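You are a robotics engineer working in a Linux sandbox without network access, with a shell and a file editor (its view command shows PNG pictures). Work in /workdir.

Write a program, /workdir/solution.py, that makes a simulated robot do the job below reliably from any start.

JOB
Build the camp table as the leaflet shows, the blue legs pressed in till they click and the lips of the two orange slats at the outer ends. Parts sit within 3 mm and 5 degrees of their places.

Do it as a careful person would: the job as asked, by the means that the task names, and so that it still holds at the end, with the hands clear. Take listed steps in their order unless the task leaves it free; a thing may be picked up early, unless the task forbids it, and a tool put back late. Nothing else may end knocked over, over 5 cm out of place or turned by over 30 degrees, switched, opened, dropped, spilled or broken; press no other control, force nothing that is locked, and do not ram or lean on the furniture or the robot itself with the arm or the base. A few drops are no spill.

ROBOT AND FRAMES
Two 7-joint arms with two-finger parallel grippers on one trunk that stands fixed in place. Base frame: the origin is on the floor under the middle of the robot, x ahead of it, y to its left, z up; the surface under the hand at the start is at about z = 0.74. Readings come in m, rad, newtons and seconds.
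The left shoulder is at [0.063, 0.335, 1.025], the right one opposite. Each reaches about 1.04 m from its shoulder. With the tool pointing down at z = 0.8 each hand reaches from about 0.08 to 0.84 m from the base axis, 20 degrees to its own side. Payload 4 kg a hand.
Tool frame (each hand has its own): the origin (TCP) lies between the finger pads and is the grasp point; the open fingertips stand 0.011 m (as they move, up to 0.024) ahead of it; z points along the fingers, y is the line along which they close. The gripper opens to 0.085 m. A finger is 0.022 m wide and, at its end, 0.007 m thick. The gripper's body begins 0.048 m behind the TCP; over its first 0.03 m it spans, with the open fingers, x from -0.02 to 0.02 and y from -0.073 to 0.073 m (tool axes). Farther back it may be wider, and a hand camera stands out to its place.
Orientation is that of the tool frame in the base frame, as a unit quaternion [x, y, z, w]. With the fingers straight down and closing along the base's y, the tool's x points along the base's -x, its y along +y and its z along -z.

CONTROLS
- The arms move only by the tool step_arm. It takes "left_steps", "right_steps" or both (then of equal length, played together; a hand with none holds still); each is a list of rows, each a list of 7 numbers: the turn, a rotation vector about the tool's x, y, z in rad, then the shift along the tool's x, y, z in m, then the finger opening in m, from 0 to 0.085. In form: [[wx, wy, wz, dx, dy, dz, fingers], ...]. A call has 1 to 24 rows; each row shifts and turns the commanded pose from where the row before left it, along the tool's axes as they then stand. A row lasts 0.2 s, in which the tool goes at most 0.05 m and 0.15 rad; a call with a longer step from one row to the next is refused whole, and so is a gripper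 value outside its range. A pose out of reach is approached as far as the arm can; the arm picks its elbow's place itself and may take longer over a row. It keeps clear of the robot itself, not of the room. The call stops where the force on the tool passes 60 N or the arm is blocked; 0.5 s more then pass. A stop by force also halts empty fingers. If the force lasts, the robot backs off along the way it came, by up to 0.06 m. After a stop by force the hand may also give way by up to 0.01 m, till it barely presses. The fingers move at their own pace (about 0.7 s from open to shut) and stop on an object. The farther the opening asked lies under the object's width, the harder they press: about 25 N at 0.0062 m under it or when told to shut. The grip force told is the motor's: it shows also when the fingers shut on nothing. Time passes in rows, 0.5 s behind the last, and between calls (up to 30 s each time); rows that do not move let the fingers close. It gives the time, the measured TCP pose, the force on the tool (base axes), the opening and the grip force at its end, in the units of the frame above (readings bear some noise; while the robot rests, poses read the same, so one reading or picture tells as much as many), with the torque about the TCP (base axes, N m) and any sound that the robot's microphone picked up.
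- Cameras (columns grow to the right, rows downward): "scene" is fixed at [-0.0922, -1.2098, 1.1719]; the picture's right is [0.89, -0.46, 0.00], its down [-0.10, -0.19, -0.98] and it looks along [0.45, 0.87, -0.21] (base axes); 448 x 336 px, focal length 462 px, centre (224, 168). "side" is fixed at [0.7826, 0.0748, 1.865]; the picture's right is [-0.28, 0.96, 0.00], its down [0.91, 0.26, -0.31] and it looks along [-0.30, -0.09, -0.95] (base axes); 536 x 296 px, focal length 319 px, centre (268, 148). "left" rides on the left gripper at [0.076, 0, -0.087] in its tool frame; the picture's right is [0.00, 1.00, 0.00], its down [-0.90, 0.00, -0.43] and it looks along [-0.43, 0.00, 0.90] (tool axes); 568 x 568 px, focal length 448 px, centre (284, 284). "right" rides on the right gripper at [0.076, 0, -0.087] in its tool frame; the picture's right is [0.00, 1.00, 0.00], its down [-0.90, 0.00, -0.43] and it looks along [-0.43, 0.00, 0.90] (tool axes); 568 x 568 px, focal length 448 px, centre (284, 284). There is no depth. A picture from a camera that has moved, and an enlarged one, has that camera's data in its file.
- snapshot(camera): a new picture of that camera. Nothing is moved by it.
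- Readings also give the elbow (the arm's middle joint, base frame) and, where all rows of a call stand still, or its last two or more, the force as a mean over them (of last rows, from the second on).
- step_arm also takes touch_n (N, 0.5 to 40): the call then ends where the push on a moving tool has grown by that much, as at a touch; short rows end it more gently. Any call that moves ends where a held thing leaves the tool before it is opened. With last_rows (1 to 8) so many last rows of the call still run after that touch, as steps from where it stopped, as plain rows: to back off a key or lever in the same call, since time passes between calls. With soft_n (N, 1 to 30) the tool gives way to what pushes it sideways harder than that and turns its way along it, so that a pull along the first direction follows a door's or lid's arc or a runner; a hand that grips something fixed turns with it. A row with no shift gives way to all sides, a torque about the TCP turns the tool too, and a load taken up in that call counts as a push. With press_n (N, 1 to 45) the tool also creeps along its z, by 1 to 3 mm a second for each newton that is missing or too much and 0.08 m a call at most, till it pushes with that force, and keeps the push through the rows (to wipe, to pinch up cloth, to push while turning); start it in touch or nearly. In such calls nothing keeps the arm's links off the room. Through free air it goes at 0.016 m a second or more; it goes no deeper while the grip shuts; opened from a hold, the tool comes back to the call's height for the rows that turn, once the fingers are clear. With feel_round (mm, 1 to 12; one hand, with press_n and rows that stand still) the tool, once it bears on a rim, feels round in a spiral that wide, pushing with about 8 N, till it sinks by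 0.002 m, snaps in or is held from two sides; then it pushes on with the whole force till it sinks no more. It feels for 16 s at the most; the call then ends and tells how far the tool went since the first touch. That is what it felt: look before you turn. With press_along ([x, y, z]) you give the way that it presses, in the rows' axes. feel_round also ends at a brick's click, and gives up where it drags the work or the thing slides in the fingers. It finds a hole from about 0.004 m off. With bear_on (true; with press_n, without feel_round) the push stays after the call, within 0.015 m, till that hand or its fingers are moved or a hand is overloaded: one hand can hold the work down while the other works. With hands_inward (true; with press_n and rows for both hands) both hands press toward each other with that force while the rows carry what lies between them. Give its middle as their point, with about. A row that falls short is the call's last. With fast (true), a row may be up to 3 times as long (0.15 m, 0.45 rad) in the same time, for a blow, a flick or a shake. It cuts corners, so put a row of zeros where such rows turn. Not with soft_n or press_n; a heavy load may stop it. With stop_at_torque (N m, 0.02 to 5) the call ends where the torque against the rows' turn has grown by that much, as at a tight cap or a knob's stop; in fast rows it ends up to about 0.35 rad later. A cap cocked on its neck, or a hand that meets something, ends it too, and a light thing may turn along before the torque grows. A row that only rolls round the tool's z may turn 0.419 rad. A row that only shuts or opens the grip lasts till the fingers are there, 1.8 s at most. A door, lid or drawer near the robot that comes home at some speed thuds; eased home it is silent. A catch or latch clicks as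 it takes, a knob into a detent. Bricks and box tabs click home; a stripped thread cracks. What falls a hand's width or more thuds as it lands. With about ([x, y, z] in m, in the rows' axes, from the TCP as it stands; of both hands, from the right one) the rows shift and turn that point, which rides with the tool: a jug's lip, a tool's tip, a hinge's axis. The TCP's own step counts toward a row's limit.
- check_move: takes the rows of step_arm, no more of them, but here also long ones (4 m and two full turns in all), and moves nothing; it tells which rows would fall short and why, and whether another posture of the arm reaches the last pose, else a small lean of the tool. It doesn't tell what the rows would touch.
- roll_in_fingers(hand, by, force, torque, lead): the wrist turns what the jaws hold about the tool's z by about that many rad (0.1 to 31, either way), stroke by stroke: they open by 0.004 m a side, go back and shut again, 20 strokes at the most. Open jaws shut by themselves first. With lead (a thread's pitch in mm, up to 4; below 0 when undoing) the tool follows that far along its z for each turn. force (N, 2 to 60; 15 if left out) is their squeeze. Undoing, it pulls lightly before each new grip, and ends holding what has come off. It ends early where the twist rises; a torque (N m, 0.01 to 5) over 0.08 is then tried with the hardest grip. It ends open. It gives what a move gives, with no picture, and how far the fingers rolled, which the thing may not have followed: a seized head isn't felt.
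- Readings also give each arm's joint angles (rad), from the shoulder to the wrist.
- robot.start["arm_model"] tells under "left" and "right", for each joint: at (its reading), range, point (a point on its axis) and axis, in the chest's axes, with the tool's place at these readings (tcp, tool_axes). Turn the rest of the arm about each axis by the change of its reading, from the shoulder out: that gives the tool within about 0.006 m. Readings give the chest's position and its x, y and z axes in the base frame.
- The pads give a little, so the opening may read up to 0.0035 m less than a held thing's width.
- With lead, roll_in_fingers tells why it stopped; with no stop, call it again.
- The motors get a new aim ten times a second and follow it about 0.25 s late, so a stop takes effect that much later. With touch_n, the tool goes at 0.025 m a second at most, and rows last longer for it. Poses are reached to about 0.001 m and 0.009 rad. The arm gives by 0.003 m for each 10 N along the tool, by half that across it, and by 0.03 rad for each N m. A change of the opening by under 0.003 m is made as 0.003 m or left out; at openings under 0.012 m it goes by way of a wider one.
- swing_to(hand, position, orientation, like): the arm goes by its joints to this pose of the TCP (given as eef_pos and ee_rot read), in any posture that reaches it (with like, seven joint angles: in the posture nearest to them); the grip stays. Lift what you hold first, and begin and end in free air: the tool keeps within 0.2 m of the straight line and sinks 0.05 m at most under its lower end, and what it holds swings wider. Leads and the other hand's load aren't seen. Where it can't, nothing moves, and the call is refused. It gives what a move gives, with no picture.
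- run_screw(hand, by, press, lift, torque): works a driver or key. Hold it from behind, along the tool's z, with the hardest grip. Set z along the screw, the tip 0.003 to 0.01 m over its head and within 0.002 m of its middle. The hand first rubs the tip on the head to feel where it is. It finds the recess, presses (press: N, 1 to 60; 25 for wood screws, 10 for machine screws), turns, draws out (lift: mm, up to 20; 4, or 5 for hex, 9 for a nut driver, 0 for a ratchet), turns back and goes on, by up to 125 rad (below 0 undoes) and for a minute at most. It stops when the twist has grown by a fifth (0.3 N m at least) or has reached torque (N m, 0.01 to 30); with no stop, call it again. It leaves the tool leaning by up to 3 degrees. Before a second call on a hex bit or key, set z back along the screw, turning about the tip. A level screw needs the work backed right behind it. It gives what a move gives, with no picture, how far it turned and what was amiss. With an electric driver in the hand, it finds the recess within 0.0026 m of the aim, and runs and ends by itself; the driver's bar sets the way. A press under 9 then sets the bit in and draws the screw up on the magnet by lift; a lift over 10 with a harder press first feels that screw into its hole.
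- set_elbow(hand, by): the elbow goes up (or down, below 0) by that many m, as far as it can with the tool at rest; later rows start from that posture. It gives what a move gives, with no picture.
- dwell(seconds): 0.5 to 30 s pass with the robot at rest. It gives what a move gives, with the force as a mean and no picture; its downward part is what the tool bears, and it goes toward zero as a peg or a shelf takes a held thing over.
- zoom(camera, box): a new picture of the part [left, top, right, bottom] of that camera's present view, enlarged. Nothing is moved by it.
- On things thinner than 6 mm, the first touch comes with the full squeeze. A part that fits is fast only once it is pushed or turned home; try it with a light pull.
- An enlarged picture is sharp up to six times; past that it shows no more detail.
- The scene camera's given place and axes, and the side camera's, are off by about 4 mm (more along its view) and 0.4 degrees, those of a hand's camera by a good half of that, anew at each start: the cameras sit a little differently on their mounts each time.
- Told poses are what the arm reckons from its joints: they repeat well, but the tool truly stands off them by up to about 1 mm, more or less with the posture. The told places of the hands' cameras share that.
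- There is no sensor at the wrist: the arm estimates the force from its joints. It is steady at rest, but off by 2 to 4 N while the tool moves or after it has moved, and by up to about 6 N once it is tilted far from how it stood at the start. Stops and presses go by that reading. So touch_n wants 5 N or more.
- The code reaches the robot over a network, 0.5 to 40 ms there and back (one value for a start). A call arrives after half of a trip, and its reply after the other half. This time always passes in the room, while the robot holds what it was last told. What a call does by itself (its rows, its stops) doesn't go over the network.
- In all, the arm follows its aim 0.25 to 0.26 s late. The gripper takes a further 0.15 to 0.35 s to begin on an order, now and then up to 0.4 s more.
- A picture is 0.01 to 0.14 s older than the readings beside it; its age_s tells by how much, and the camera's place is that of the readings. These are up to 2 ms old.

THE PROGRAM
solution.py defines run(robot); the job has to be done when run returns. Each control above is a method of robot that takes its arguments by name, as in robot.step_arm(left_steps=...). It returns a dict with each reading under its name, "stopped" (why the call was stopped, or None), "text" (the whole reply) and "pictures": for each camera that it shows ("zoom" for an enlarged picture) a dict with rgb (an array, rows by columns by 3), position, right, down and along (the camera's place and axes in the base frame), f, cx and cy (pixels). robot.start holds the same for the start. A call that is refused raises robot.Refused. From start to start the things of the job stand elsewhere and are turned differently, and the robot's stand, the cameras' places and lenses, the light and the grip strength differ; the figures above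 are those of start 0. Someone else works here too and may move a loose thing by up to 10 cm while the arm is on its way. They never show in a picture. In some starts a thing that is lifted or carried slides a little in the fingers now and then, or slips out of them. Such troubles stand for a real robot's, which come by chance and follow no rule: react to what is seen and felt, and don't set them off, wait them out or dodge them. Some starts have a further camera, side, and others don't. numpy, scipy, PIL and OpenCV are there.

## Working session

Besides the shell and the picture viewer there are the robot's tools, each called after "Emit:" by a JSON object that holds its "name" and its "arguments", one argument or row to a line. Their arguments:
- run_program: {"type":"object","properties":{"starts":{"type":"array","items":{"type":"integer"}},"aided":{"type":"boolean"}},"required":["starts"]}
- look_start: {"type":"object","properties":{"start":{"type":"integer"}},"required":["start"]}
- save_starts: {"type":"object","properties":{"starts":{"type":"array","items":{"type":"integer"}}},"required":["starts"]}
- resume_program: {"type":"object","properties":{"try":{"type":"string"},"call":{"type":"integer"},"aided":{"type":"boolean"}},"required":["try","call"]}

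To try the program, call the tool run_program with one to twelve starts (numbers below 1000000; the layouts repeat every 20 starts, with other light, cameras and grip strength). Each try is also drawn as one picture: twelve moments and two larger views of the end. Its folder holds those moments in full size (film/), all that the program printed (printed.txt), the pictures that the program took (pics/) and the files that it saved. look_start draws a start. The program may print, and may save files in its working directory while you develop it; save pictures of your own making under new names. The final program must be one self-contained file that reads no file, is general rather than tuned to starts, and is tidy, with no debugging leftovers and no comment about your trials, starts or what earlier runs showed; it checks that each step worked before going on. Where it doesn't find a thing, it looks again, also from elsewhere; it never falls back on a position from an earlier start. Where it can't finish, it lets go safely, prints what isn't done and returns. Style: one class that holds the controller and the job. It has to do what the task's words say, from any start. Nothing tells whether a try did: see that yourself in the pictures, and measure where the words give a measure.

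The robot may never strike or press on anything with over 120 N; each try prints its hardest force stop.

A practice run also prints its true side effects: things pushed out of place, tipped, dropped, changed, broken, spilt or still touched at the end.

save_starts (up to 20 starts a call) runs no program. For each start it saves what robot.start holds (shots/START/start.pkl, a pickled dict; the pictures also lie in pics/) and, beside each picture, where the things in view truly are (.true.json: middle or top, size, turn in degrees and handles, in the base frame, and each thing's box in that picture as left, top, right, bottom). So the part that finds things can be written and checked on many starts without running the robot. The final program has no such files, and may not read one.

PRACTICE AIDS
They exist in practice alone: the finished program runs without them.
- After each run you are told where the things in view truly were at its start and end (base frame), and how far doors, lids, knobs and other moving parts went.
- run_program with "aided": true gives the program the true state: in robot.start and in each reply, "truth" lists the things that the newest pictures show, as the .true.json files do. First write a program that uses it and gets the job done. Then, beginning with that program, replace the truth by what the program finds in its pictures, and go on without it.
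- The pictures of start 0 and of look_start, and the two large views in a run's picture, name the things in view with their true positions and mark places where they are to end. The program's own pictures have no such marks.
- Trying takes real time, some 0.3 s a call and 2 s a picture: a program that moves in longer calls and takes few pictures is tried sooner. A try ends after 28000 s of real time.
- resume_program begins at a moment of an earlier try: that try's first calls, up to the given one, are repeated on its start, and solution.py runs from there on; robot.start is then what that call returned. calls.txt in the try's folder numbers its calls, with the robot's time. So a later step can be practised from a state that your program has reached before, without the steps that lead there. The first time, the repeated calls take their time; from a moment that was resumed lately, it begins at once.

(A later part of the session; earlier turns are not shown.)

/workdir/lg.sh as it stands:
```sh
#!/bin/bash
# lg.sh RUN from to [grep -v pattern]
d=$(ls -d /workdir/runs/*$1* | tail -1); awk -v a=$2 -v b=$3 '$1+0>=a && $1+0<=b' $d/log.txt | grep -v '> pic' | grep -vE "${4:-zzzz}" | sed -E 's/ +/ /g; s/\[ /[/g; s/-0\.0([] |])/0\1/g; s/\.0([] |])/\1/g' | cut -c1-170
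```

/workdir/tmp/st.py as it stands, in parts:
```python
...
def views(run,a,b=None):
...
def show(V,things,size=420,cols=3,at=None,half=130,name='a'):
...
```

Emit:
{"name": "run_program", "arguments": {
  "starts": [172,173,174,175,176,177,178,179,180,181,182,183]
}}

```text
start 172: the program ran to its end; ended at 917 s after 720 calls; force stops 0; side effects: none; picture: runs/031_start172/film.png
truly, at the start (base frame, m): table spine middle [0.411, -0.127, 0.767], turned 178.0 degrees; black table skid middle [0.632, 0.306, 0.767], turned -169.0 degrees; pegged table rail middle [0.601, -0.059, 0.77], turned -92.0 degrees; black table skid middle [0.652, -0.413, 0.767], turned -58.0 degrees; pegged table rail middle [0.651, -0.061, 0.77], turned -92.0 degrees; bamboo slat middle [0.479, 0.35, 0.769], turned -92.0 degrees; bamboo slat middle [0.477, 0.282, 0.769], turned -92.0 degrees; bamboo slat middle [0.475, 0.214, 0.769], turned -92.0 degrees; bamboo slat middle [0.46, -0.236, 0.769], turned -92.0 degrees; bamboo slat middle [0.458, -0.304, 0.769], turned -92.0 degrees; orange edge slat middle [0.473, 0.146, 0.773], turned -92.0 degrees; orange edge slat middle [0.456, -0.372, 0.773], turned -92.0 degrees; blue table leg middle [0.369, -0.442, 0.813], turned -92.0 degrees; blue table leg middle [0.424, -0.444, 0.813], turned -92.0 degrees; blue table leg middle [0.479, -0.445, 0.813], turned -92.0 degrees; blue table leg middle [0.534, -0.447, 0.813], turned -92.0 degrees
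truly, at the end (base frame, m): table spine middle [0.449, -0.045, 0.767], turned -92.0 degrees; black table skid middle [0.446, -0.15, 0.767], turned -92.0 degrees; pegged table rail middle [0.379, -0.043, 0.854], turned -92.0 degrees; black table skid middle [0.452, 0.06, 0.767], turned -91.0 degrees; pegged table rail middle [0.519, -0.047, 0.854], turned -92.0 degrees; bamboo slat middle [0.446, -0.129, 0.863], turned -91.0 degrees; bamboo slat middle [0.452, 0.039, 0.863], turned -91.0 degrees; bamboo slat middle [0.45, -0.003, 0.863], turned -91.0 degrees; bamboo slat middle [0.449, -0.045, 0.863], turned -92.0 degrees; bamboo slat middle [0.448, -0.087, 0.863], turned -92.0 degrees; orange edge slat middle [0.453, 0.081, 0.868], turned 89.0 degrees; orange edge slat middle [0.446, -0.171, 0.868], turned -91.0 degrees; blue table leg middle [0.376, -0.148, 0.808], turned -33.0 degrees; blue table leg middle [0.522, 0.058, 0.808], turned -33.0 degrees; blue table leg middle [0.516, -0.152, 0.808], turned -33.0 degrees; blue table leg middle [0.382, 0.062, 0.808], turned -34.0 degrees
setback: the skid is no longer where it was
setback: the bamboo left the left hand
the table is built

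start 173: the program ran to its end; ended at 945 s after 737 calls; force stops 0; side effects: none; picture: runs/031_start173/film.png
truly, at the start (base frame, m): table spine middle [0.551, 0.105, 0.767], turned -108.0 degrees; black table skid middle [0.786, 0.41, 0.76], turned 54.0 degrees; pegged table rail middle [0.653, 0.09, 0.77], turned -90.0 degrees; black table skid middle [0.778, -0.208, 0.76], turned 130.0 degrees; pegged table rail middle [0.703, 0.09, 0.77], turned -90.0 degrees; bamboo slat middle [0.518, 0.495, 0.769], turned -90.0 degrees; bamboo slat middle [0.518, 0.427, 0.769], turned -90.0 degrees; bamboo slat middle [0.518, 0.359, 0.769], turned -90.0 degrees; bamboo slat middle [0.518, -0.091, 0.769], turned -90.0 degrees; bamboo slat middle [0.518, -0.159, 0.769], turned -90.0 degrees; orange edge slat middle [0.518, 0.291, 0.773], turned -90.0 degrees; orange edge slat middle [0.518, -0.227, 0.773], turned -90.0 degrees; blue table leg middle [0.433, -0.3, 0.813], turned -90.0 degrees; blue table leg middle [0.488, -0.3, 0.813], turned -90.0 degrees; blue table leg middle [0.543, -0.3, 0.813], turned -90.0 degrees; blue table leg middle [0.598, -0.3, 0.813], turned -90.0 degrees
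truly, at the end (base frame, m): table spine middle [0.491, 0.1, 0.767], turned -89.0 degrees; black table skid middle [0.492, -0.006, 0.767], turned 91.0 degrees; pegged table rail middle [0.422, 0.099, 0.854], turned -89.0 degrees; black table skid middle [0.49, 0.205, 0.767], turned 90.0 degrees; pegged table rail middle [0.561, 0.1, 0.854], turned -89.0 degrees; bamboo slat middle [0.492, 0.016, 0.863], turned -90.0 degrees; bamboo slat middle [0.491, 0.183, 0.863], turned -90.0 degrees; bamboo slat middle [0.491, 0.142, 0.863], turned -90.0 degrees; bamboo slat middle [0.491, 0.099, 0.863], turned -90.0 degrees; bamboo slat middle [0.492, 0.057, 0.863], turned -89.0 degrees; orange edge slat middle [0.49, 0.225, 0.868], turned 90.0 degrees; orange edge slat middle [0.493, -0.026, 0.868], turned -89.0 degrees; blue table leg middle [0.422, -0.007, 0.808], turned -60.0 degrees; blue table leg middle [0.562, -0.005, 0.808], turned -60.0 degrees; blue table leg middle [0.42, 0.204, 0.808], turned -29.0 degrees; blue table leg middle [0.56, 0.205, 0.808], turned -30.0 degrees
setback: the rail left the left hand
setback: the bamboo left the right hand
the table is built

start 174: the program ran to its end; ended at 752 s after 626 calls; force stops 0; side effects: none; picture: runs/031_start174/film.png
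truly, at the start (base frame, m): table spine middle [0.357, 0.01, 0.767], turned 150.0 degrees; black table skid middle [0.586, 0.277, 0.765], turned 90.0 degrees; pegged table rail middle [0.503, 0.04, 0.77], turned -90.0 degrees; black table skid middle [0.642, -0.264, 0.76], turned -66.0 degrees; pegged table rail middle [0.553, 0.04, 0.77], turned -90.0 degrees; bamboo slat middle [0.368, 0.445, 0.769], turned -90.0 degrees; bamboo slat middle [0.368, 0.377, 0.769], turned -90.0 degrees; bamboo slat middle [0.368, 0.309, 0.769], turned -90.0 degrees; bamboo slat middle [0.368, -0.141, 0.769], turned -90.0 degrees; bamboo slat middle [0.368, -0.209, 0.769], turned -90.0 degrees; orange edge slat middle [0.368, 0.241, 0.773], turned -90.0 degrees; orange edge slat middle [0.368, -0.277, 0.773], turned -90.0 degrees; blue table leg middle [0.283, -0.35, 0.813], turned -90.0 degrees; blue table leg middle [0.338, -0.35, 0.813], turned -90.0 degrees; blue table leg middle [0.393, -0.35, 0.813], turned -90.0 degrees; blue table leg middle [0.448, -0.35, 0.813], turned -90.0 degrees
truly, at the end (base frame, m): table spine middle [0.368, 0.046, 0.767], turned 90.0 degrees; black table skid middle [0.368, -0.06, 0.767], turned 89.0 degrees; pegged table rail middle [0.299, 0.046, 0.854], turned -90.0 degrees; black table skid middle [0.37, 0.151, 0.767], turned -91.0 degrees; pegged table rail middle [0.439, 0.045, 0.854], turned -90.0 degrees; bamboo slat middle [0.368, -0.038, 0.863], turned -90.0 degrees; bamboo slat middle [0.371, 0.13, 0.863], turned -91.0 degrees; bamboo slat middle [0.37, 0.088, 0.863], turned -91.0 degrees; bamboo slat middle [0.37, 0.046, 0.863], turned -90.0 degrees; bamboo slat middle [0.368, 0.004, 0.863], turned -91.0 degrees; orange edge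 slat middle [0.371, 0.172, 0.868], turned 89.0 degrees; orange edge slat middle [0.368, -0.081, 0.868], turned -91.0 degrees; blue table leg middle [0.298, -0.059, 0.808], turned -30.0 degrees; blue table leg middle [0.438, -0.061, 0.808], turned -61.0 degrees; blue table leg middle [0.3, 0.152, 0.808], turned -31.0 degrees; blue table leg middle [0.44, 0.15, 0.808], turned -30.0 degrees
the table is built

start 175: the program ran to its end; ended at 823 s after 658 calls; force stops 0; side effects: none; picture: runs/031_start175/film.png
truly, at the start (base frame, m): table spine middle [0.397, 0.033, 0.767], turned 83.0 degrees; black table skid middle [0.713, 0.269, 0.761], turned -82.0 degrees; pegged table rail middle [0.587, 0.007, 0.77], turned -90.0 degrees; black table skid middle [0.652, -0.381, 0.767], turned -169.0 degrees; pegged table rail middle [0.637, 0.007, 0.77], turned -90.0 degrees; bamboo slat middle [0.45, 0.411, 0.769], turned -90.0 degrees; bamboo slat middle [0.45, 0.343, 0.769], turned -90.0 degrees; bamboo slat middle [0.45, 0.275, 0.769], turned -90.0 degrees; bamboo slat middle [0.453, -0.175, 0.769], turned -90.0 degrees; bamboo slat middle [0.453, -0.243, 0.769], turned -90.0 degrees; orange edge slat middle [0.451, 0.207, 0.773], turned -90.0 degrees; orange edge slat middle [0.453, -0.311, 0.773], turned -90.0 degrees; blue table leg middle [0.369, -0.384, 0.813], turned -90.0 degrees; blue table leg middle [0.424, -0.384, 0.813], turned -90.0 degrees; blue table leg middle [0.479, -0.384, 0.813], turned -90.0 degrees; blue table leg middle [0.534, -0.384, 0.813], turned -90.0 degrees
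truly, at the end (base frame, m): table spine middle [0.451, 0.017, 0.767], turned 91.0 degrees; black table skid middle [0.449, 0.122, 0.767], turned -89.0 degrees; pegged table rail middle [0.381, 0.015, 0.854], turned -89.0 degrees; black table skid middle [0.452, -0.088, 0.767], turned -89.0 degrees; pegged table rail middle [0.521, 0.018, 0.854], turned -89.0 degrees; bamboo slat middle [0.453, -0.067, 0.863], turned -89.0 degrees; bamboo slat middle [0.45, 0.101, 0.863], turned -89.0 degrees; bamboo slat middle [0.45, 0.059, 0.863], turned -89.0 degrees; bamboo slat middle [0.452, 0.017, 0.863], turned -89.0 degrees; bamboo slat middle [0.452, -0.025, 0.863], turned -89.0 degrees; orange edge slat middle [0.449, 0.143, 0.868], turned 91.0 degrees; orange edge slat middle [0.454, -0.11, 0.868], turned -89.0 degrees; blue table leg middle [0.382, -0.09, 0.808], turned -58.0 degrees; blue table leg middle [0.522, -0.087, 0.808], turned -59.0 degrees; blue table leg middle [0.379, 0.121, 0.808], turned -29.0 degrees; blue table leg middle [0.519, 0.123, 0.808], turned -22.0 degrees
setback: the bamboo left the left hand
the table is built

start 176: the program ran to its end; ended at 1222 s after 1008 calls; force stops 0; side effects: none; picture: runs/031_start176/film.png
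truly, at the start (base frame, m): table spine middle [0.488, 0.072, 0.767], turned 16.0 degrees; black table skid middle [0.698, 0.441, 0.767], turned -13.0 degrees; pegged table rail middle [0.664, 0.086, 0.77], turned -90.0 degrees; black table skid middle [0.73, -0.314, 0.767], turned -162.0 degrees; pegged table rail middle [0.714, 0.086, 0.77], turned -90.0 degrees; bamboo slat middle [0.529, 0.491, 0.769], turned -90.0 degrees; bamboo slat middle [0.529, 0.423, 0.769], turned -90.0 degrees; bamboo slat middle [0.529, 0.355, 0.769], turned -90.0 degrees; bamboo slat middle [0.529, -0.095, 0.769], turned -90.0 degrees; bamboo slat middle [0.529, -0.163, 0.769], turned -90.0 degrees; orange edge slat middle [0.529, 0.287, 0.773], turned -90.0 degrees; orange edge slat middle [0.529, -0.231, 0.773], turned -90.0 degrees; blue table leg middle [0.444, -0.304, 0.813], turned -90.0 degrees; blue table leg middle [0.499, -0.304, 0.813], turned -90.0 degrees; blue table leg middle [0.554, -0.304, 0.813], turned -90.0 degrees; blue table leg middle [0.609, -0.304, 0.813], turned -90.0 degrees
truly, at the end (base frame, m): table spine middle [0.506, 0.095, 0.767], turned 89.0 degrees; black table skid middle [0.508, 0.201, 0.767], turned -92.0 degrees; pegged table rail middle [0.437, 0.097, 0.854], turned -91.0 degrees; black table skid middle [0.504, -0.01, 0.767], turned -92.0 degrees; pegged table rail middle [0.576, 0.093, 0.854], turned -91.0 degrees; bamboo slat middle [0.505, 0.012, 0.863], turned -92.0 degrees; bamboo slat middle [0.509, 0.18, 0.863], turned -92.0 degrees; bamboo slat middle [0.507, 0.137, 0.863], turned -91.0 degrees; bamboo slat middle [0.507, 0.095, 0.863], turned -92.0 degrees; bamboo slat middle [0.505, 0.053, 0.863], turned -92.0 degrees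; orange edge slat middle [0.509, 0.222, 0.868], turned 88.0 degrees; orange edge slat middle [0.504, -0.031, 0.868], turned -92.0 degrees; blue table leg middle [0.434, -0.008, 0.808], turned -78.0 degrees; blue table leg middle [0.574, -0.012, 0.808], turned -62.0 degrees; blue table leg middle [0.438, 0.203, 0.808], turned -31.0 degrees; blue table leg middle [0.578, 0.199, 0.808], turned -31.0 degrees
setback: the spine left the right hand
setback: the rail does not go in
setback: the rail does not go in
setback: the rail is not seen in the left hand
setback: the rail does not go in
the table is built

start 177: the program ran to its end; ended at 1869 s after 978 calls; force stops 0; side effects: none; picture: runs/031_start177/film.png
truly, at the start (base frame, m): table spine middle [0.464, 0.017, 0.767], turned -105.0 degrees; black table skid middle [0.705, 0.412, 0.752], turned 170.0 degrees; pegged table rail middle [0.603, 0.04, 0.77], turned -90.0 degrees; black table skid middle [0.688, -0.274, 0.765], turned 79.0 degrees; pegged table rail middle [0.658, -0.004, 0.77], turned 88.0 degrees; bamboo slat middle [0.468, 0.445, 0.769], turned -90.0 degrees; bamboo slat middle [0.468, 0.377, 0.769], turned -90.0 degrees; bamboo slat middle [0.468, 0.309, 0.769], turned -90.0 degrees; bamboo slat middle [0.468, -0.141, 0.769], turned -90.0 degrees; bamboo slat middle [0.468, -0.209, 0.769], turned -90.0 degrees; orange edge slat middle [0.468, 0.241, 0.773], turned -90.0 degrees; orange edge slat middle [0.468, -0.277, 0.773], turned -90.0 degrees; blue table leg middle [0.383, -0.35, 0.813], turned -90.0 degrees; blue table leg middle [0.438, -0.35, 0.813], turned -90.0 degrees; blue table leg middle [0.493, -0.35, 0.813], turned -90.0 degrees; blue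 table leg middle [0.548, -0.35, 0.813], turned -90.0 degrees
truly, at the end (base frame, m): table spine middle [0.451, -0.038, 0.772], turned -90.0 degrees; black table skid middle [0.705, 0.412, 0.752], turned 170.0 degrees; pegged table rail middle [0.603, 0.04, 0.77], turned -90.0 degrees; black table skid middle [0.454, 0.088, 0.767], turned 89.0 degrees; pegged table rail middle [0.658, -0.004, 0.77], turned 88.0 degrees; bamboo slat middle [0.468, 0.445, 0.769], turned -90.0 degrees; bamboo slat middle [0.468, 0.377, 0.769], turned -90.0 degrees; bamboo slat middle [0.468, 0.309, 0.769], turned -90.0 degrees; bamboo slat middle [0.469, -0.151, 0.769], turned -87.0 degrees; bamboo slat middle [0.468, -0.209, 0.769], turned -90.0 degrees; orange edge slat middle [0.468, 0.241, 0.773], turned -90.0 degrees; orange edge slat middle [0.468, -0.277, 0.773], turned -90.0 degrees; blue table leg middle [0.383, -0.35, 0.813], turned -90.0 degrees; blue table leg middle [0.438, -0.35, 0.813], turned -90.0 degrees; blue table leg middle [0.493, -0.35, 0.813], turned -90.0 degrees; blue table leg middle [0.548, -0.35, 0.813], turned -90.0 degrees
setback: there is no room behind a skid
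setback: there is no room behind a skid
setback: there is no room behind a skid
setback: there is no room behind a skid
setback: there is no room behind a skid
setback: there is no room behind a skid
setback: there is no room behind a skid
setback: there is no room behind a skid
not done: skid, leg, rail, bamboo, orange

start 178: the program ran to its end; ended at 778 s after 650 calls; force stops 0; side effects: none; picture: runs/031_start178/film.png
truly, at the start (base frame, m): table spine middle [0.587, -0.041, 0.767], turned 64.0 degrees; black table skid middle [0.688, 0.316, 0.767], turned -5.0 degrees; pegged table rail middle [0.414, -0.033, 0.77], turned -113.0 degrees; black table skid middle [0.769, -0.384, 0.761], turned -112.0 degrees; pegged table rail middle [0.699, -0.046, 0.77], turned -90.0 degrees; bamboo slat middle [0.51, 0.358, 0.769], turned -90.0 degrees; bamboo slat middle [0.511, 0.29, 0.769], turned -90.0 degrees; bamboo slat middle [0.511, 0.222, 0.769], turned -90.0 degrees; bamboo slat middle [0.515, -0.228, 0.769], turned -90.0 degrees; bamboo slat middle [0.516, -0.296, 0.769], turned -90.0 degrees; orange edge slat middle [0.512, 0.154, 0.773], turned -90.0 degrees; orange edge slat middle [0.517, -0.364, 0.773], turned -90.0 degrees; blue table leg middle [0.432, -0.438, 0.813], turned -90.0 degrees; blue table leg middle [0.487, -0.437, 0.813], turned -90.0 degrees; blue table leg middle [0.542, -0.437, 0.813], turned -90.0 degrees; blue table leg middle [0.597, -0.436, 0.813], turned -90.0 degrees
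truly, at the end (base frame, m): table spine middle [0.584, -0.031, 0.767], turned 91.0 degrees; black table skid middle [0.583, 0.074, 0.767], turned -88.0 degrees; pegged table rail middle [0.515, -0.034, 0.854], turned -89.0 degrees; black table skid middle [0.586, -0.137, 0.767], turned -88.0 degrees; pegged table rail middle [0.654, -0.029, 0.854], turned -89.0 degrees; bamboo slat middle [0.587, -0.115, 0.863], turned 92.0 degrees; bamboo slat middle [0.583, 0.052, 0.863], turned -88.0 degrees; bamboo slat middle [0.583, 0.011, 0.863], turned -88.0 degrees; bamboo slat middle [0.585, -0.031, 0.863], turned -88.0 degrees; bamboo slat middle [0.585, -0.074, 0.863], turned -88.0 degrees; orange edge slat middle [0.581, 0.095, 0.868], turned 91.0 degrees; orange edge slat middle [0.587, -0.157, 0.868], turned -88.0 degrees; blue table leg middle [0.516, -0.139, 0.808], turned -27.0 degrees; blue table leg middle [0.656, -0.134, 0.808], turned -58.0 degrees; blue table leg middle [0.513, 0.072, 0.808], turned -58.0 degrees; blue table leg middle [0.653, 0.076, 0.808], turned -58.0 degrees
the table is built

start 179: the program ran to its end; ended at 811 s after 663 calls; force stops 0; side effects: none; picture: runs/031_start179/film.png
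truly, at the start (base frame, m): table spine middle [0.279, 0.106, 0.767], turned 116.0 degrees; black table skid middle [0.618, 0.445, 0.752], turned -170.0 degrees; pegged table rail middle [0.492, -0.121, 0.77], turned -91.0 degrees; black table skid middle [0.524, -0.357, 0.767], turned 151.0 degrees; pegged table rail middle [0.548, 0.133, 0.77], turned -96.0 degrees; bamboo slat middle [0.355, 0.484, 0.769], turned -90.0 degrees; bamboo slat middle [0.355, 0.416, 0.769], turned -90.0 degrees; bamboo slat middle [0.355, 0.348, 0.769], turned -90.0 degrees; bamboo slat middle [0.357, -0.102, 0.769], turned -90.0 degrees; bamboo slat middle [0.357, -0.17, 0.769], turned -90.0 degrees; orange edge slat middle [0.356, 0.28, 0.773], turned -90.0 degrees; orange edge slat middle [0.357, -0.238, 0.773], turned -90.0 degrees; blue table leg middle [0.272, -0.311, 0.813], turned -90.0 degrees; blue table leg middle [0.327, -0.311, 0.813], turned -90.0 degrees; blue table leg middle [0.382, -0.311, 0.813], turned -90.0 degrees; blue table leg middle [0.437, -0.31, 0.813], turned -90.0 degrees
truly, at the end (base frame, m): table spine middle [0.36, 0.092, 0.767], turned 90.0 degrees; black table skid middle [0.359, -0.014, 0.767], turned 90.0 degrees; pegged table rail middle [0.43, 0.092, 0.854], turned -90.0 degrees; black table skid middle [0.36, 0.197, 0.767], turned 90.0 degrees; pegged table rail middle [0.289, 0.092, 0.854], turned -90.0 degrees; bamboo slat middle [0.36, 0.007, 0.863], turned -90.0 degrees; bamboo slat middle [0.36, 0.176, 0.863], turned -90.0 degrees; bamboo slat middle [0.36, 0.134, 0.863], turned -90.0 degrees; bamboo slat middle [0.36, 0.091, 0.863], turned -90.0 degrees; bamboo slat middle [0.36, 0.05, 0.863], turned -90.0 degrees; orange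 edge slat middle [0.361, 0.218, 0.868], turned 90.0 degrees; orange edge slat middle [0.359, -0.034, 0.868], turned -90.0 degrees; blue table leg middle [0.29, 0.197, 0.808], turned -29.0 degrees; blue table leg middle [0.43, 0.197, 0.808], turned -30.0 degrees; green hiking shorts middle [0.479, -0.592, 0.773], its own corners (two of the hem, then the upper outer ends) [[0.432, -0.582, 0.741], [0.437, -0.699, 0.741], [0.546, -0.714, 0.745], [0.572, -0.565, 0.743]], the middle of its top edge [0.501, -0.669, 0.741], 19% lying open; slat rest middle [0.355, 0.382, 0.759], turned -90.0 degrees
setback: the frame is no longer where it was
setback: the frame is no longer where it was
the table is built

start 180: the program ran to its end; ended at 825 s after 658 calls; force stops 0; side effects: none; picture: runs/031_start180/film.png
truly, at the start (base frame, m): table spine middle [0.408, 0.043, 0.767], turned -36.0 degrees; black table skid middle [0.699, 0.263, 0.76], turned -78.0 degrees; pegged table rail middle [0.561, -0.023, 0.77], turned -94.0 degrees; black table skid middle [0.641, -0.294, 0.764], turned 48.0 degrees; pegged table rail middle [0.618, -0.018, 0.77], turned -88.0 degrees; bamboo slat middle [0.418, 0.395, 0.769], turned -90.0 degrees; bamboo slat middle [0.418, 0.327, 0.769], turned -90.0 degrees; bamboo slat middle [0.418, 0.259, 0.769], turned -90.0 degrees; bamboo slat middle [0.418, -0.191, 0.769], turned -90.0 degrees; bamboo slat middle [0.418, -0.259, 0.769], turned -90.0 degrees; orange edge slat middle [0.418, 0.191, 0.773], turned -90.0 degrees; orange edge slat middle [0.418, -0.327, 0.773], turned -90.0 degrees; blue table leg middle [0.333, -0.4, 0.813], turned -90.0 degrees; blue table leg middle [0.388, -0.4, 0.813],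 turned -90.0 degrees; blue table leg middle [0.443, -0.4, 0.813], turned -90.0 degrees; blue table leg middle [0.498, -0.4, 0.813], turned -90.0 degrees
truly, at the end (base frame, m): table spine middle [0.421, 0.003, 0.767], turned -90.0 degrees; black table skid middle [0.42, -0.102, 0.767], turned -91.0 degrees; pegged table rail middle [0.352, 0.004, 0.854], turned -90.0 degrees; black table skid middle [0.422, 0.109, 0.767], turned 89.0 degrees; pegged table rail middle [0.491, 0.002, 0.854], turned -91.0 degrees; bamboo slat middle [0.421, -0.081, 0.863], turned -91.0 degrees; bamboo slat middle [0.423, 0.087, 0.863], turned -91.0 degrees; bamboo slat middle [0.422, 0.045, 0.863], turned -91.0 degrees; bamboo slat middle [0.422, 0.004, 0.863], turned -91.0 degrees; bamboo slat middle [0.421, -0.039, 0.863], turned -91.0 degrees; orange edge slat middle [0.423, 0.13, 0.868], turned 89.0 degrees; orange edge slat middle [0.42, -0.123, 0.868], turned -91.0 degrees; blue table leg middle [0.35, -0.101, 0.808], turned -60.0 degrees; blue table leg middle [0.49, -0.102, 0.808], turned -61.0 degrees; blue table leg middle [0.352, 0.109, 0.808], turned -30.0 degrees; blue table leg middle [0.492, 0.108, 0.808], turned -31.0 degrees
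the table is built

start 181: the program ran to its end; ended at 921 s after 717 calls; force stops 0; side effects: none; picture: runs/031_start181/film.png
truly, at the start (base frame, m): table spine middle [0.542, -0.038, 0.767], turned -47.0 degrees; black table skid middle [0.768, 0.396, 0.767], turned 87.0 degrees; pegged table rail middle [0.699, 0.006, 0.77], turned -90.0 degrees; black table skid middle [0.804, -0.368, 0.762], turned -100.0 degrees; pegged table rail middle [0.749, 0.006, 0.77], turned -90.0 degrees; bamboo slat middle [0.566, 0.412, 0.769], turned -90.0 degrees; bamboo slat middle [0.566, 0.344, 0.769], turned -90.0 degrees; bamboo slat middle [0.566, 0.276, 0.769], turned -90.0 degrees; bamboo slat middle [0.563, -0.174, 0.769], turned -90.0 degrees; bamboo slat middle [0.562, -0.242, 0.769], turned -90.0 degrees; orange edge slat middle [0.565, 0.208, 0.773], turned -90.0 degrees; orange edge slat middle [0.562, -0.31, 0.773], turned -90.0 degrees; blue table leg middle [0.477, -0.383, 0.813], turned -90.0 degrees; blue table leg middle [0.532, -0.383, 0.813], turned -90.0 degrees; blue table leg middle [0.587, -0.383, 0.813], turned -90.0 degrees; blue table leg middle [0.642, -0.384, 0.813], turned -90.0 degrees
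truly, at the end (base frame, m): table spine middle [0.538, 0.019, 0.767], turned -91.0 degrees; black table skid middle [0.539, 0.124, 0.767], turned 88.0 degrees; pegged table rail middle [0.468, 0.02, 0.854], turned 89.0 degrees; black table skid middle [0.535, -0.086, 0.767], turned -91.0 degrees; pegged table rail middle [0.607, 0.017, 0.854], turned -91.0 degrees; bamboo slat middle [0.536, -0.066, 0.863], turned -92.0 degrees; bamboo slat middle [0.539, 0.102, 0.863], turned -91.0 degrees; bamboo slat middle [0.539, 0.06, 0.863], turned -91.0 degrees; bamboo slat middle [0.538, 0.018, 0.863], turned -91.0 degrees; bamboo slat middle [0.537, -0.023, 0.863], turned -92.0 degrees; orange edge slat middle [0.54, 0.144, 0.868], turned 89.0 degrees; orange edge slat middle [0.535, -0.108, 0.868], turned -92.0 degrees; blue table leg middle [0.465, -0.084, 0.808], turned -61.0 degrees; blue table leg middle [0.605, -0.088, 0.808], turned -62.0 degrees; blue table leg middle [0.47, 0.126, 0.808], turned -31.0 degrees; blue table leg middle [0.609, 0.122, 0.808], turned -62.0 degrees
setback: the spine is no longer where it was
the table is built

start 182: the program ran to its end; ended at 829 s after 675 calls; force stops 0; side effects: none; picture: runs/031_start182/film.png
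truly, at the start (base frame, m): table spine middle [0.429, -0.078, 0.767], turned 176.0 degrees; black table skid middle [0.683, 0.315, 0.752], turned 3.0 degrees; pegged table rail middle [0.586, 0.014, 0.77], turned -90.0 degrees; black table skid middle [0.694, -0.32, 0.752], turned -179.0 degrees; pegged table rail middle [0.636, 0.014, 0.77], turned -90.0 degrees; bamboo slat middle [0.449, 0.418, 0.769], turned -90.0 degrees; bamboo slat middle [0.449, 0.35, 0.769], turned -90.0 degrees; bamboo slat middle [0.45, 0.282, 0.769], turned -90.0 degrees; bamboo slat middle [0.452, -0.168, 0.769], turned -90.0 degrees; bamboo slat middle [0.453, -0.236, 0.769], turned -90.0 degrees; orange edge slat middle [0.45, 0.214, 0.773], turned -90.0 degrees; orange edge slat middle [0.453, -0.304, 0.773], turned -90.0 degrees; blue table leg middle [0.369, -0.378, 0.813], turned -90.0 degrees; blue table leg middle [0.424, -0.377, 0.813], turned -90.0 degrees; blue table leg middle [0.479, -0.377, 0.813], turned -90.0 degrees; blue table leg middle [0.534, -0.377, 0.813], turned -90.0 degrees
truly, at the end (base frame, m): table spine middle [0.453, 0.023, 0.767], turned -90.0 degrees; black table skid middle [0.453, 0.128, 0.767], turned 90.0 degrees; pegged table rail middle [0.384, 0.023, 0.854], turned -90.0 degrees; black table skid middle [0.454, -0.082, 0.767], turned -90.0 degrees; pegged table rail middle [0.523, 0.023, 0.854], turned -90.0 degrees; bamboo slat middle [0.454, -0.061, 0.863], turned -89.0 degrees; bamboo slat middle [0.453, 0.107, 0.863], turned -90.0 degrees; bamboo slat middle [0.454, 0.065, 0.863], turned -90.0 degrees; bamboo slat middle [0.453, 0.023, 0.863], turned -90.0 degrees; bamboo slat middle [0.454, -0.019, 0.863], turned -90.0 degrees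; orange edge slat middle [0.453, 0.149, 0.868], turned 90.0 degrees; orange edge slat middle [0.454, -0.103, 0.868], turned -90.0 degrees; blue table leg middle [0.384, -0.083, 0.808], turned -59.0 degrees; blue table leg middle [0.524, -0.081, 0.808], turned -60.0 degrees; blue table leg middle [0.383, 0.128, 0.808], turned -30.0 degrees; blue table leg middle [0.523, 0.129, 0.808], turned -29.0 degrees
the table is built

start 183: the program ran to its end; ended at 964 s after 768 calls; force stops 0; side effects: none; picture: runs/031_start183/film.png
truly, at the start (base frame, m): table spine middle [0.534, 0.044, 0.767], turned 35.0 degrees; black table skid middle [0.823, 0.437, 0.761], turned -101.0 degrees; pegged table rail middle [0.695, 0.099, 0.77], turned -91.0 degrees; black table skid middle [0.83, -0.196, 0.76], turned -120.0 degrees; pegged table rail middle [0.787, 0.038, 0.749], turned 91.0 degrees; bamboo slat middle [0.565, 0.506, 0.769], turned -91.0 degrees; bamboo slat middle [0.564, 0.438, 0.769], turned -91.0 degrees; bamboo slat middle [0.563, 0.37, 0.769], turned -91.0 degrees; bamboo slat middle [0.558, -0.08, 0.769], turned -91.0 degrees; bamboo slat middle [0.557, -0.148, 0.769], turned -91.0 degrees; orange edge slat middle [0.563, 0.302, 0.773], turned -91.0 degrees; orange edge slat middle [0.556, -0.216, 0.773], turned -91.0 degrees; blue table leg middle [0.47, -0.288, 0.813], turned -91.0 degrees; blue table leg middle [0.525, -0.289, 0.813], turned -91.0 degrees; blue table leg middle [0.58, -0.289, 0.813], turned -91.0 degrees; blue table leg middle [0.635, -0.29, 0.813], turned -91.0 degrees
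truly, at the end (base frame, m): table spine middle [0.534, 0.11, 0.767], turned 90.0 degrees; black table skid middle [0.534, 0.005, 0.767], turned -90.0 degrees; pegged table rail middle [0.463, 0.111, 0.854], turned -90.0 degrees; black table skid middle [0.534, 0.215, 0.767], turned -90.0 degrees; pegged table rail middle [0.604, 0.11, 0.854], turned 90.0 degrees; bamboo slat middle [0.534, 0.026, 0.863], turned -90.0 degrees; bamboo slat middle [0.533, 0.194, 0.863], turned -91.0 degrees; bamboo slat middle [0.534, 0.152, 0.863], turned -91.0 degrees; bamboo slat middle [0.533, 0.11, 0.863], turned -90.0 degrees; bamboo slat middle [0.534, 0.068, 0.863], turned -91.0 degrees; orange edge slat middle [0.534, 0.237, 0.868], turned 90.0 degrees; orange edge slat middle [0.534, -0.016, 0.868], turned -90.0 degrees; blue table leg middle [0.604, 0.215, 0.808], turned -60.0 degrees; blue table leg middle [0.604, 0.005, 0.808], turned -61.0 degrees; blue table leg middle [0.464, 0.005, 0.808], turned -61.0 degrees; blue table leg middle [0.464, 0.216, 0.808], turned -31.0 degrees
setback: the spine is no longer where it was
setback: the bamboo left the left hand
setback: the bamboo left the right hand
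the table is built
```

```bash
cd /workdir
./lg.sh 031_start177 56 135 'sfit|weight' | cut -c1-135 | head -120
```

```text
 56 > l 8 [720.2 398.9 1100.5|179.9 -25.1 0.2] F [1.2 0.1 -0.6] w 85.1 q7 -0.05 
 59 > l 10 [360.8 480.7 1100.4|180 -25.1 0.1] F [0.4 0.8 -0.6] w 85.1 q7 0.95 
 61 find_parts 18 items 20 
 61 orange[466.8 241.3 770.6|0.6 -0.2 -179.8] orange[466.8 -276.6 768.7|0.7 0 -179.7] bamboo[466.8 309.4 769.8|0.5 0.1 0.2] bamboo[466.
 61 mat [506.7 40.6 755.6|0 0 0.1] ['[704.6 16.9 740|0 0 0.2]']
 61 fill (spine,0) t=224 clock=118
 61 plan_any 1 items 1 items 
 61 plan_any = plan(right 0.3 way[0 0 13.6|180 0 0]64)
 62 > l 6 [359.8 520.1 1020|-179.9 -0.2 17.2] F [1. -1.1 -1.2] w 85.1 q7 0.17 
 62 take right spine[463.1 18 767.1|-0.1 -0.2 74.9] way[0 0 13.6|180 0 0]64 
 63 > r 15 [463.4 16.5 889.5|179.9 -0.2 74.6] F [0.6 -1.3 0.1] w 64.4 q7 0.26 
 65 fit spine v1 [462.5 18.1 765.6|-0.2 0.3 75.3] d [-0.5 0.1 -1.5] 0.7 n402 s0.62 x0.52 
 66 > r 2 [461 18.6 819.6|179.7 0.4 75.6] F [2.2 0.4 0.8] w 64.4 q7 0.21 
 68 fit spine v1 [462.3 17 764.9|-0.1 -0.1 75.4] d [-0.3 -1. -0.6] 0.5 n404 s0.55 x0.32 
 68 fit spine v2 [462.5 17.6 764.5|-0.1 0.3 75.4] d [0.2 0.5 -0.5] 0.5 n807 s0.58 x0.43 
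 68 fit spine v2 [462.4 17.5 764.4|-0.1 0.4 75.4] d [-0. -0.1 -0. ] 0.1 n806 s0.58 x0.44 
 68 fit spine v2 [462.3 17.3 764.2|90.2 0.4 75.4] d [-0.1 -0.3 -0.3] 0.3 n761 s0.46 x0.46 
 69 > r 1 [462.3 17.9 810.1|179.7 0.4 75.6] F [2.6 -0.5 0.5] w 64.4 q7 0.21 
 70 > r 4 [463.4 17.3 778.2|179.8 0.3 75.6] F [1.5 -0.1 -0.3] w 63.9 q7 0.20 
 71 > r 1 [463.2 17.7 778.2|179.7 0.4 75.5] F [1.5 -0.7 -0.6] w 43.9 q7 0.19 
 71 take = True
 72 > r 3 [462.8 17.4 808.8|179.7 0.4 75.5] F [2.2 -1. -0.9] w 43.9 q7 0.21 
 72 set_down right [450 -18 767.6|0 0 90.1] 
 73 > r 3 [451.5 -17.6 811.2|179.8 0 90.1] F [1.8 -1.7 -1. ] w 43.9 q7 0.44 
 75 fit spine v1 [450.2 -19.4 793.3|-0.2 -3.4 90] d [-0.1 -2. -4.1] 3.3 n317 s0.70 x0.67 
 76 > r 1 [451.3 -15.1 805.1|-180 3.4 90.1] F [2.2 -1.9 -1.8] w 43.9 q7 0.41 
 77 > r 3 [451.1 -14.3 787.4|179.9 4.1 90.1] F [1.8 -1.7 3.5] w 43.9 q7 0.40 
 77 let_go right 
 78 > r 1 [450.7 -14 787.3|-180 4.1 90.2] F [2.2 -0.4 -0.7] w 54.1 q7 0.40 
 79 > r 2 [450.6 -12.5 825|179.8 3.1 90.2] F [1.7 0.4 -1.2] w 54.1 q7 0.43 
 79 confirm right spine[451 -17.6 769.8|-0.1 0.9 90] (spine,0) 
 80 > r 1 [451 -10.1 854.9|179.8 3.1 90.2] F [1.1 -0.2 -1.2] w 60 q7 0.46 
 83 > r 3 [450.7 -6.1 935.2|179.9 3 90.2] F [1.9 0. -1.5] w 60 q7 0.52 
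 85 fit spine v2 [450.5 -15 770.2|0.9 5.3 90.1] d [-0.5 2.6 0.4] 4.5 n908 s0.64 x0.48 
 85 fill (skid,1) t=243 clock=154
 85 plan_any 2 items 1 items 
 85 plan_any = plan(right 1 way[-32 0 16.1|180 0 0]38)
 85 take right skid[686.2 -273.5 763.5|-1.7 9.4 -11.1] way[-32 0 16.1|180 0 0]38 
 86 > r 15 [676.6 -268.4 893.1|178.7 9.4 -11] F [2.5 0. 0.1] w 38 q7 -0.35 
 88 fit skid v1 [687.7 -273 763.9|0.2 9.1 -10.7] d [1.5 0.5 0.4] 1.9 n445 s0.69 x0.76 
 89 > r 2 [666.1 -269.1 824.2|180 9 -10.5] F [3.1 -0.9 1.5] w 38 q7 -0.34 
 91 fit skid v1 [687.7 -273.4 764|-1.8 8.9 -11] d [0. -0.4 0.2] 1.9 n317 s0.73 x0.55 
 91 fit skid v2 [687.7 -273.4 764.1|-1.9 8.9 -10.9] d [-0. -0. 0.] 0.1 n699 s0.71 x0.64 
 91 fit skid v2 [687.7 -273.4 764|-1.9 8.9 -10.9] d [-0. -0. -0.] 0 n699 s0.71 x0.64 
 91 fit skid v2 [687.9 -272.4 764.5|88.5 8.9 -10.9] d [0.2 1. 0.5] 0.3 n679 s0.31 x0.33 
 91 fit skid v2 [684.2 -273.6 754.7|-95.2 11.1 -11] d [-3.5 -0.2 -9.4] 3.9 n885 s0.36 x0.29 
 92 > r 1 [663.9 -267.6 815.9|178.1 9 -10.9] F [2. -0.2 0. ] w 38 q7 -0.36 
 93 > r 4 [658.8 -267.5 785.2|178.1 9 -10.9] F [1.8 -0.5 -0.3] w 38 q7 -0.37 
 94 > r 1 [658.9 -267.4 785.2|178.1 9 -10.9] F [1.9 -0.4 -0.4] w 17.9 q7 -0.37 
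 94 take = True
 95 > r 3 [658.7 -267.2 815.4|178.1 9 -10.9] F [1.4 -1.4 -1. ] w 17.9 q7 -0.37 
 95 insert right (skid,1) [0 0 0|0 0 0] 
 95 line_up right (skid,1) [0 0 0|0 0 0] [-0. 28. 0.] 
 96 > r 14 [417 118 848.6|-179.9 0.1 0.3] F [1.7 -1.4 -1.1] w 17.9 q7 -1.03 
 97 > r 2 [416.7 118.4 808.1|180 0 0.2] F [0.9 -1. -0.5] w 17.9 q7 -1.04 
 99 fit skid v1 [449 118.6 792.1|0.1 0.2 0.2] d [-0.1 0. -0.3] 0.2 n317 s0.59 x0.58 
 99 fit spine v1 [451.5 -14.3 767.6|0 0 89.1] d [1. 0.7 -0. ] 1 n185 s0.51 x0.36 
 99 fit spine v1 [451.4 -14.3 767.6|0 0 89.1] d [-0. -0. -0.] 0 n185 s0.51 x0.36 
 100 > r 1 [420 119.5 789.8|-180 -0.1 -0.7] F [0.4 -0.5 -1.2] w 17.9 q7 -1.06 
 101 > r 2 [419.7 119.1 783.4|180 0 -0.7] F [0.4 -1.2 -0.4] w 17.9 q7 -1.06 
 102 > r 1 [419.7 119 783.4|180 0 -0.7] F [0.3 -1.1 0.2] w 22.1 q7 -1.06 
 103 > r 1 [419.6 118.9 783.5|180 0 -0.7] F [0. -2. 0.3] w 17.9 q7 -1.06 
 104 > r 1 [419.9 119.3 783.4|-180 -0.1 -0.7] F [0.5 -1.9 2.7] w 17.9 q7 -1.06 
 106 fit skid v1 [451.9 118.8 766.3|-0.1 0.1 -0.8] d [0. -0. -0.7] 0.2 n317 s0.61 x0.61 
 106 fit spine v2 [451.4 -14.2 767.6|0 0 89] d [-0. 0.1 -0. ] 0.1 n349 s0.42 x0.30 
 106 fit spine v2 [451.4 -14.2 767.6|0 0 89] d [0. 0. -0.] 0 n349 s0.42 x0.30 
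 107 > r 1 [420.5 119.6 783.5|180 0 -0.7] F [-0.1 -2.2 3.2] w 17.9 q7 -1.06 
 109 fit skid v1 [452.7 119.3 765.9|-0.2 0.2 -0.8] d [-0.1 -0. -0.1] 0.1 n317 s0.62 x0.61 
 109 fit spine v2 [450.9 -14.2 767.6|0 0 88.6] d [-0.5 0.1 -0. ] 0.4 n349 s0.40 x0.27 
 109 fit spine v2 [450.9 -14.2 767.6|0 0 88.6] d [-0. 0. -0.] 0 n349 s0.40 x0.27 
 109 feed right [1. -1000. -0.] 0.013 0.017 
 110 > r 5 [420.3 106.2 783.6|180 0 -0.7] F [0.2 0.8 2.1] w 17.9 q7 -1.04 
 111 > r 5 [421 89 783.4|180 0 -0.7] F [0.8 0.8 3.1] w 17.9 q7 -1.03 
 111 feed = True
 112 > r 1 [421.1 88.9 783.4|180 0 -0.7] F [1.7 1.2 0.9] w 17.9 q7 -1.03 
 112 let_go right 
 113 > r 1 [421 88.5 782.1|180 0 -0.7] F [1.2 0.4 -0.2] w 28.1 q7 -1.03 
 114 > r 2 [420.6 89 823.5|-179.9 -0.1 -0.8] F [1.1 0.3 -1. ] w 28.1 q7 -1.02 
 114 confirm right skid[452.9 88.5 766.2|-0.2 0.2 -0.7] (skid,1) 
 115 > r 1 [421.4 89.1 853.1|-179.9 -0.1 -0.8] F [1.3 -2. -0.1] w 60 q7 -1.01 
 118 > r 3 [421.2 89.1 933.3|-179.9 -0.1 -0.7] F [2. -0.3 -0.2] w 60 q7 -1.00 
 120 fit spine v2 [450.2 -37.7 767.6|0 0 89.1] d [-0.7 -23.5 0. ] 0.5 n663 s0.59 x0.35 
 120 fit spine v2 [450.2 -37.8 767.6|0 0 89.1] d [0. -0.1 0. ] 0 n660 s0.59 x0.34 
 120 fit skid v2 [453.3 88.3 766.9|-0.5 -0.4 -0.7] d [0.4 -0.2 0.7] 0.7 n732 s0.69 x0.80 
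 120 fill (skid,-1) t=278 clock=192
 120 square_up 
 121 > r 1 [421.2 89.1 932.8|-180 -0.1 -0.8] F [2. -0.3 -0.2] w 0 q7 -1.00 
 122 > r 8 [447.5 -174.8 835|-179.7 0.1 -0.7] F [1.9 -0.1 -0.4] w 0 q7 -0.56 
 123 > r 1 [448.4 -174.8 814.8|-179.9 0.1 -0.7] F [1.1 -0.7 -0.6] w 0 q7 -0.60 
 124 > r 4 [448.2 -175.3 797.8|-179.9 0.1 -0.7] F [1.6 -0.8 0.9] w 0 q7 -0.61 in row 4 (right hand): the force on the tool changed by a
 124 SETBACK there is no room behind a skid
 124 withdraw 
 125 > r 1 [448.4 -175.3 797.8|-179.9 0 -0.7] F [1.7 -0.8 0.3] w 0 q7 -0.61 
 126 > r 3 [448.2 -174.3 837.7|-179.9 -0.1 -0.7] F [2.5 0. -0.2] w 0 q7 -0.58 
 126 review 
 127 > r 6 [359.4 -254.4 1010|-179.9 -25.5 -0.2] F [2.1 0.3 -0.1] w 84.9 q7 -0.47 
 130 > r 3 [478.2 -254.4 1010.4|-179.9 -25.1 -0.2] F [1.2 -0.7 -1.6] w 84.9 q7 -0.40 
 133 > r 5 [478.2 -94.9 1010.3|-179.9 -25.3 -0.2] F [1.2 -0.8 0.1] w 84.9 q7 -1.01 
```

```bash
cd /workdir && grep -E ' missing \[' runs/031_start177/log.txt | head -2 | sed 's/  */ /g' | cut -c1-900; ./lg.sh 031_start177 0 61 'zzz' | grep -E 'weight.*(bamboo|orange)|sfit (bamboo|orange).*\[46[0-9.]* -14' | cut -c1-120 | head -40; cd tmp; cat > t.py <<'EOF'
from st import *
V=views('031_start177',0,16)
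show(V,[],size=420)
EOF
python t.py
```

```text
 61 orange[466.8 241.3 770.6|0.6 -0.2 -179.8] orange[466.8 -276.6 768.7|0.7 0.0 -179.7] bamboo[466.8 309.4 769.8|0.5 0.1 0.2] bamboo[466.6 377.2 769.5|-0.1 0.0 0.2] bamboo[466.4 445.0 769.6|-0.2 0.0 0.2] leg[491.5 -349.8 764.8|-0.2 0.3 -0.0] leg[436.9 -350.8 764.6|-0.8 0.0 -0.0] leg[546.7 -349.2 764.4|-0.3 0.0 -0.0] leg[381.7 -350.0 764.6|-0.1 0.3 -0.0] rail[657.2 -2.4 763.4|-0.6 -0.3 87.8] rail[601.8 41.4 763.6|-0.6 0.3 -89.9] spine[463.1 18.0 767.1|-0.1 -0.2 74.9] skid[686.2 -273.5 763.5|-1.7 9.4 -11.1] skid[703.7 412.7 752.2|-0.8 0.5 80.4] missing ['bamboo']
 233 orange[466.9 240.8 769.9|0.6 0.0 -179.8] orange[467.3 -276.6 768.7|0.9 0.1 -179.7] bamboo[467.2 309.1 769.7|0.5 -0.0 0.2] bamboo[467.0 377.0 769.5|-0.1 -0.2 0.3] bamboo[466.9 444.9 769.5|-0.2 -0.1 0.2] leg[493.4 -351.0 764.5|-1.1 -0.7 0.0] leg[437.9 -351.2 764.8|-1.1 -0.4 0.0] leg[546.4 -349.2 764.4|-0.4 0.6 -0.0] leg[382.6 -350.7 764.6|-0.5 -0.0 0.0] rail[656.8 -2.5 762.1|-1.6 0.2 87.8] rail[601.0 41.3 762.5|-1.6 -0.1 -90.0] skid[704.2 412.7 753.1|-2.4 -0.3 80.5] missing ['bamboo']
 34 weight 49 orange[466.8 309.4 770|0.8 0.1 0.2]
 34 weight 80 orange[466.8 309.4 769.8|-1 0 -179.8]
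 34 weight 56 orange[466.6 377.2 769.6|-0.3 0.1 0.1]
 34 weight 58 orange[466.6 377.3 769.2|0.2 -0.1 -179.8]
 34 weight 307 orange[466.7 241.4 770.1|0.3 0.2 0.1]
 34 weight 603 orange[466.8 241.3 770.6|0.6 -0.2 -179.8]
 34 weight 91 orange[466.5 444.9 770.5|0.1 0 0.2]
 34 weight 81 orange[466.4 445.3 769.2|0.4 0 -179.8]
 34 weight 264 orange[466.7 -276.5 768.4|-0.9 0 0.3]
 34 weight 387 orange[466.8 -276.6 768.7|0.7 0 -179.7]
 34 sfit orange v10 [466.5 -140 767.8|0.4 -0.1 0.3] d [-0.8 1.5 -1.2] 0.5 n1426 s0.43 x0.49 
 34 sfit orange v10 [466.5 -140.6 768.1|-0.1 0.2 -179.7] d [-0.7 1. -0.9] 0.4 n1455 s0.46 x0.51 
 34 weight 62 orange[466.5 -140.6 768.1|-0.1 0.2 -179.7]
 34 weight 80 orange[466.7 309.4 769.8|-1 0 -179.8]
 34 weight 16 orange[474.2 581.8 754.4|0 0 -179.9]
 34 weight 12 orange[604.6 582.2 754.3|0 0 -179.8]
 34 weight 354 bamboo[466.8 309.4 769.8|0.5 0.1 0.2]
 34 weight 319 bamboo[466.6 377.2 769.5|-0.1 0 0.2]
 34 weight 289 bamboo[466.4 445 769.6|-0.2 0 0.2]
 34 sfit bamboo v10 [466.4 -140.3 767.4|0.1 -0.3 0.3] d [-0.9 1.3 -1.6] 0.4 n957 s0.60 x0.54 
 34 weight 50 bamboo[474.1 581.7 754.4|-0.1 0 0.1]
 61 sfit bamboo v18 [466.4 -140.5 767.7|-0.1 -0.2 0.3] d [-0.9 1.1 -1.3] 0.4 n1447 s0.64 x0.56 
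```

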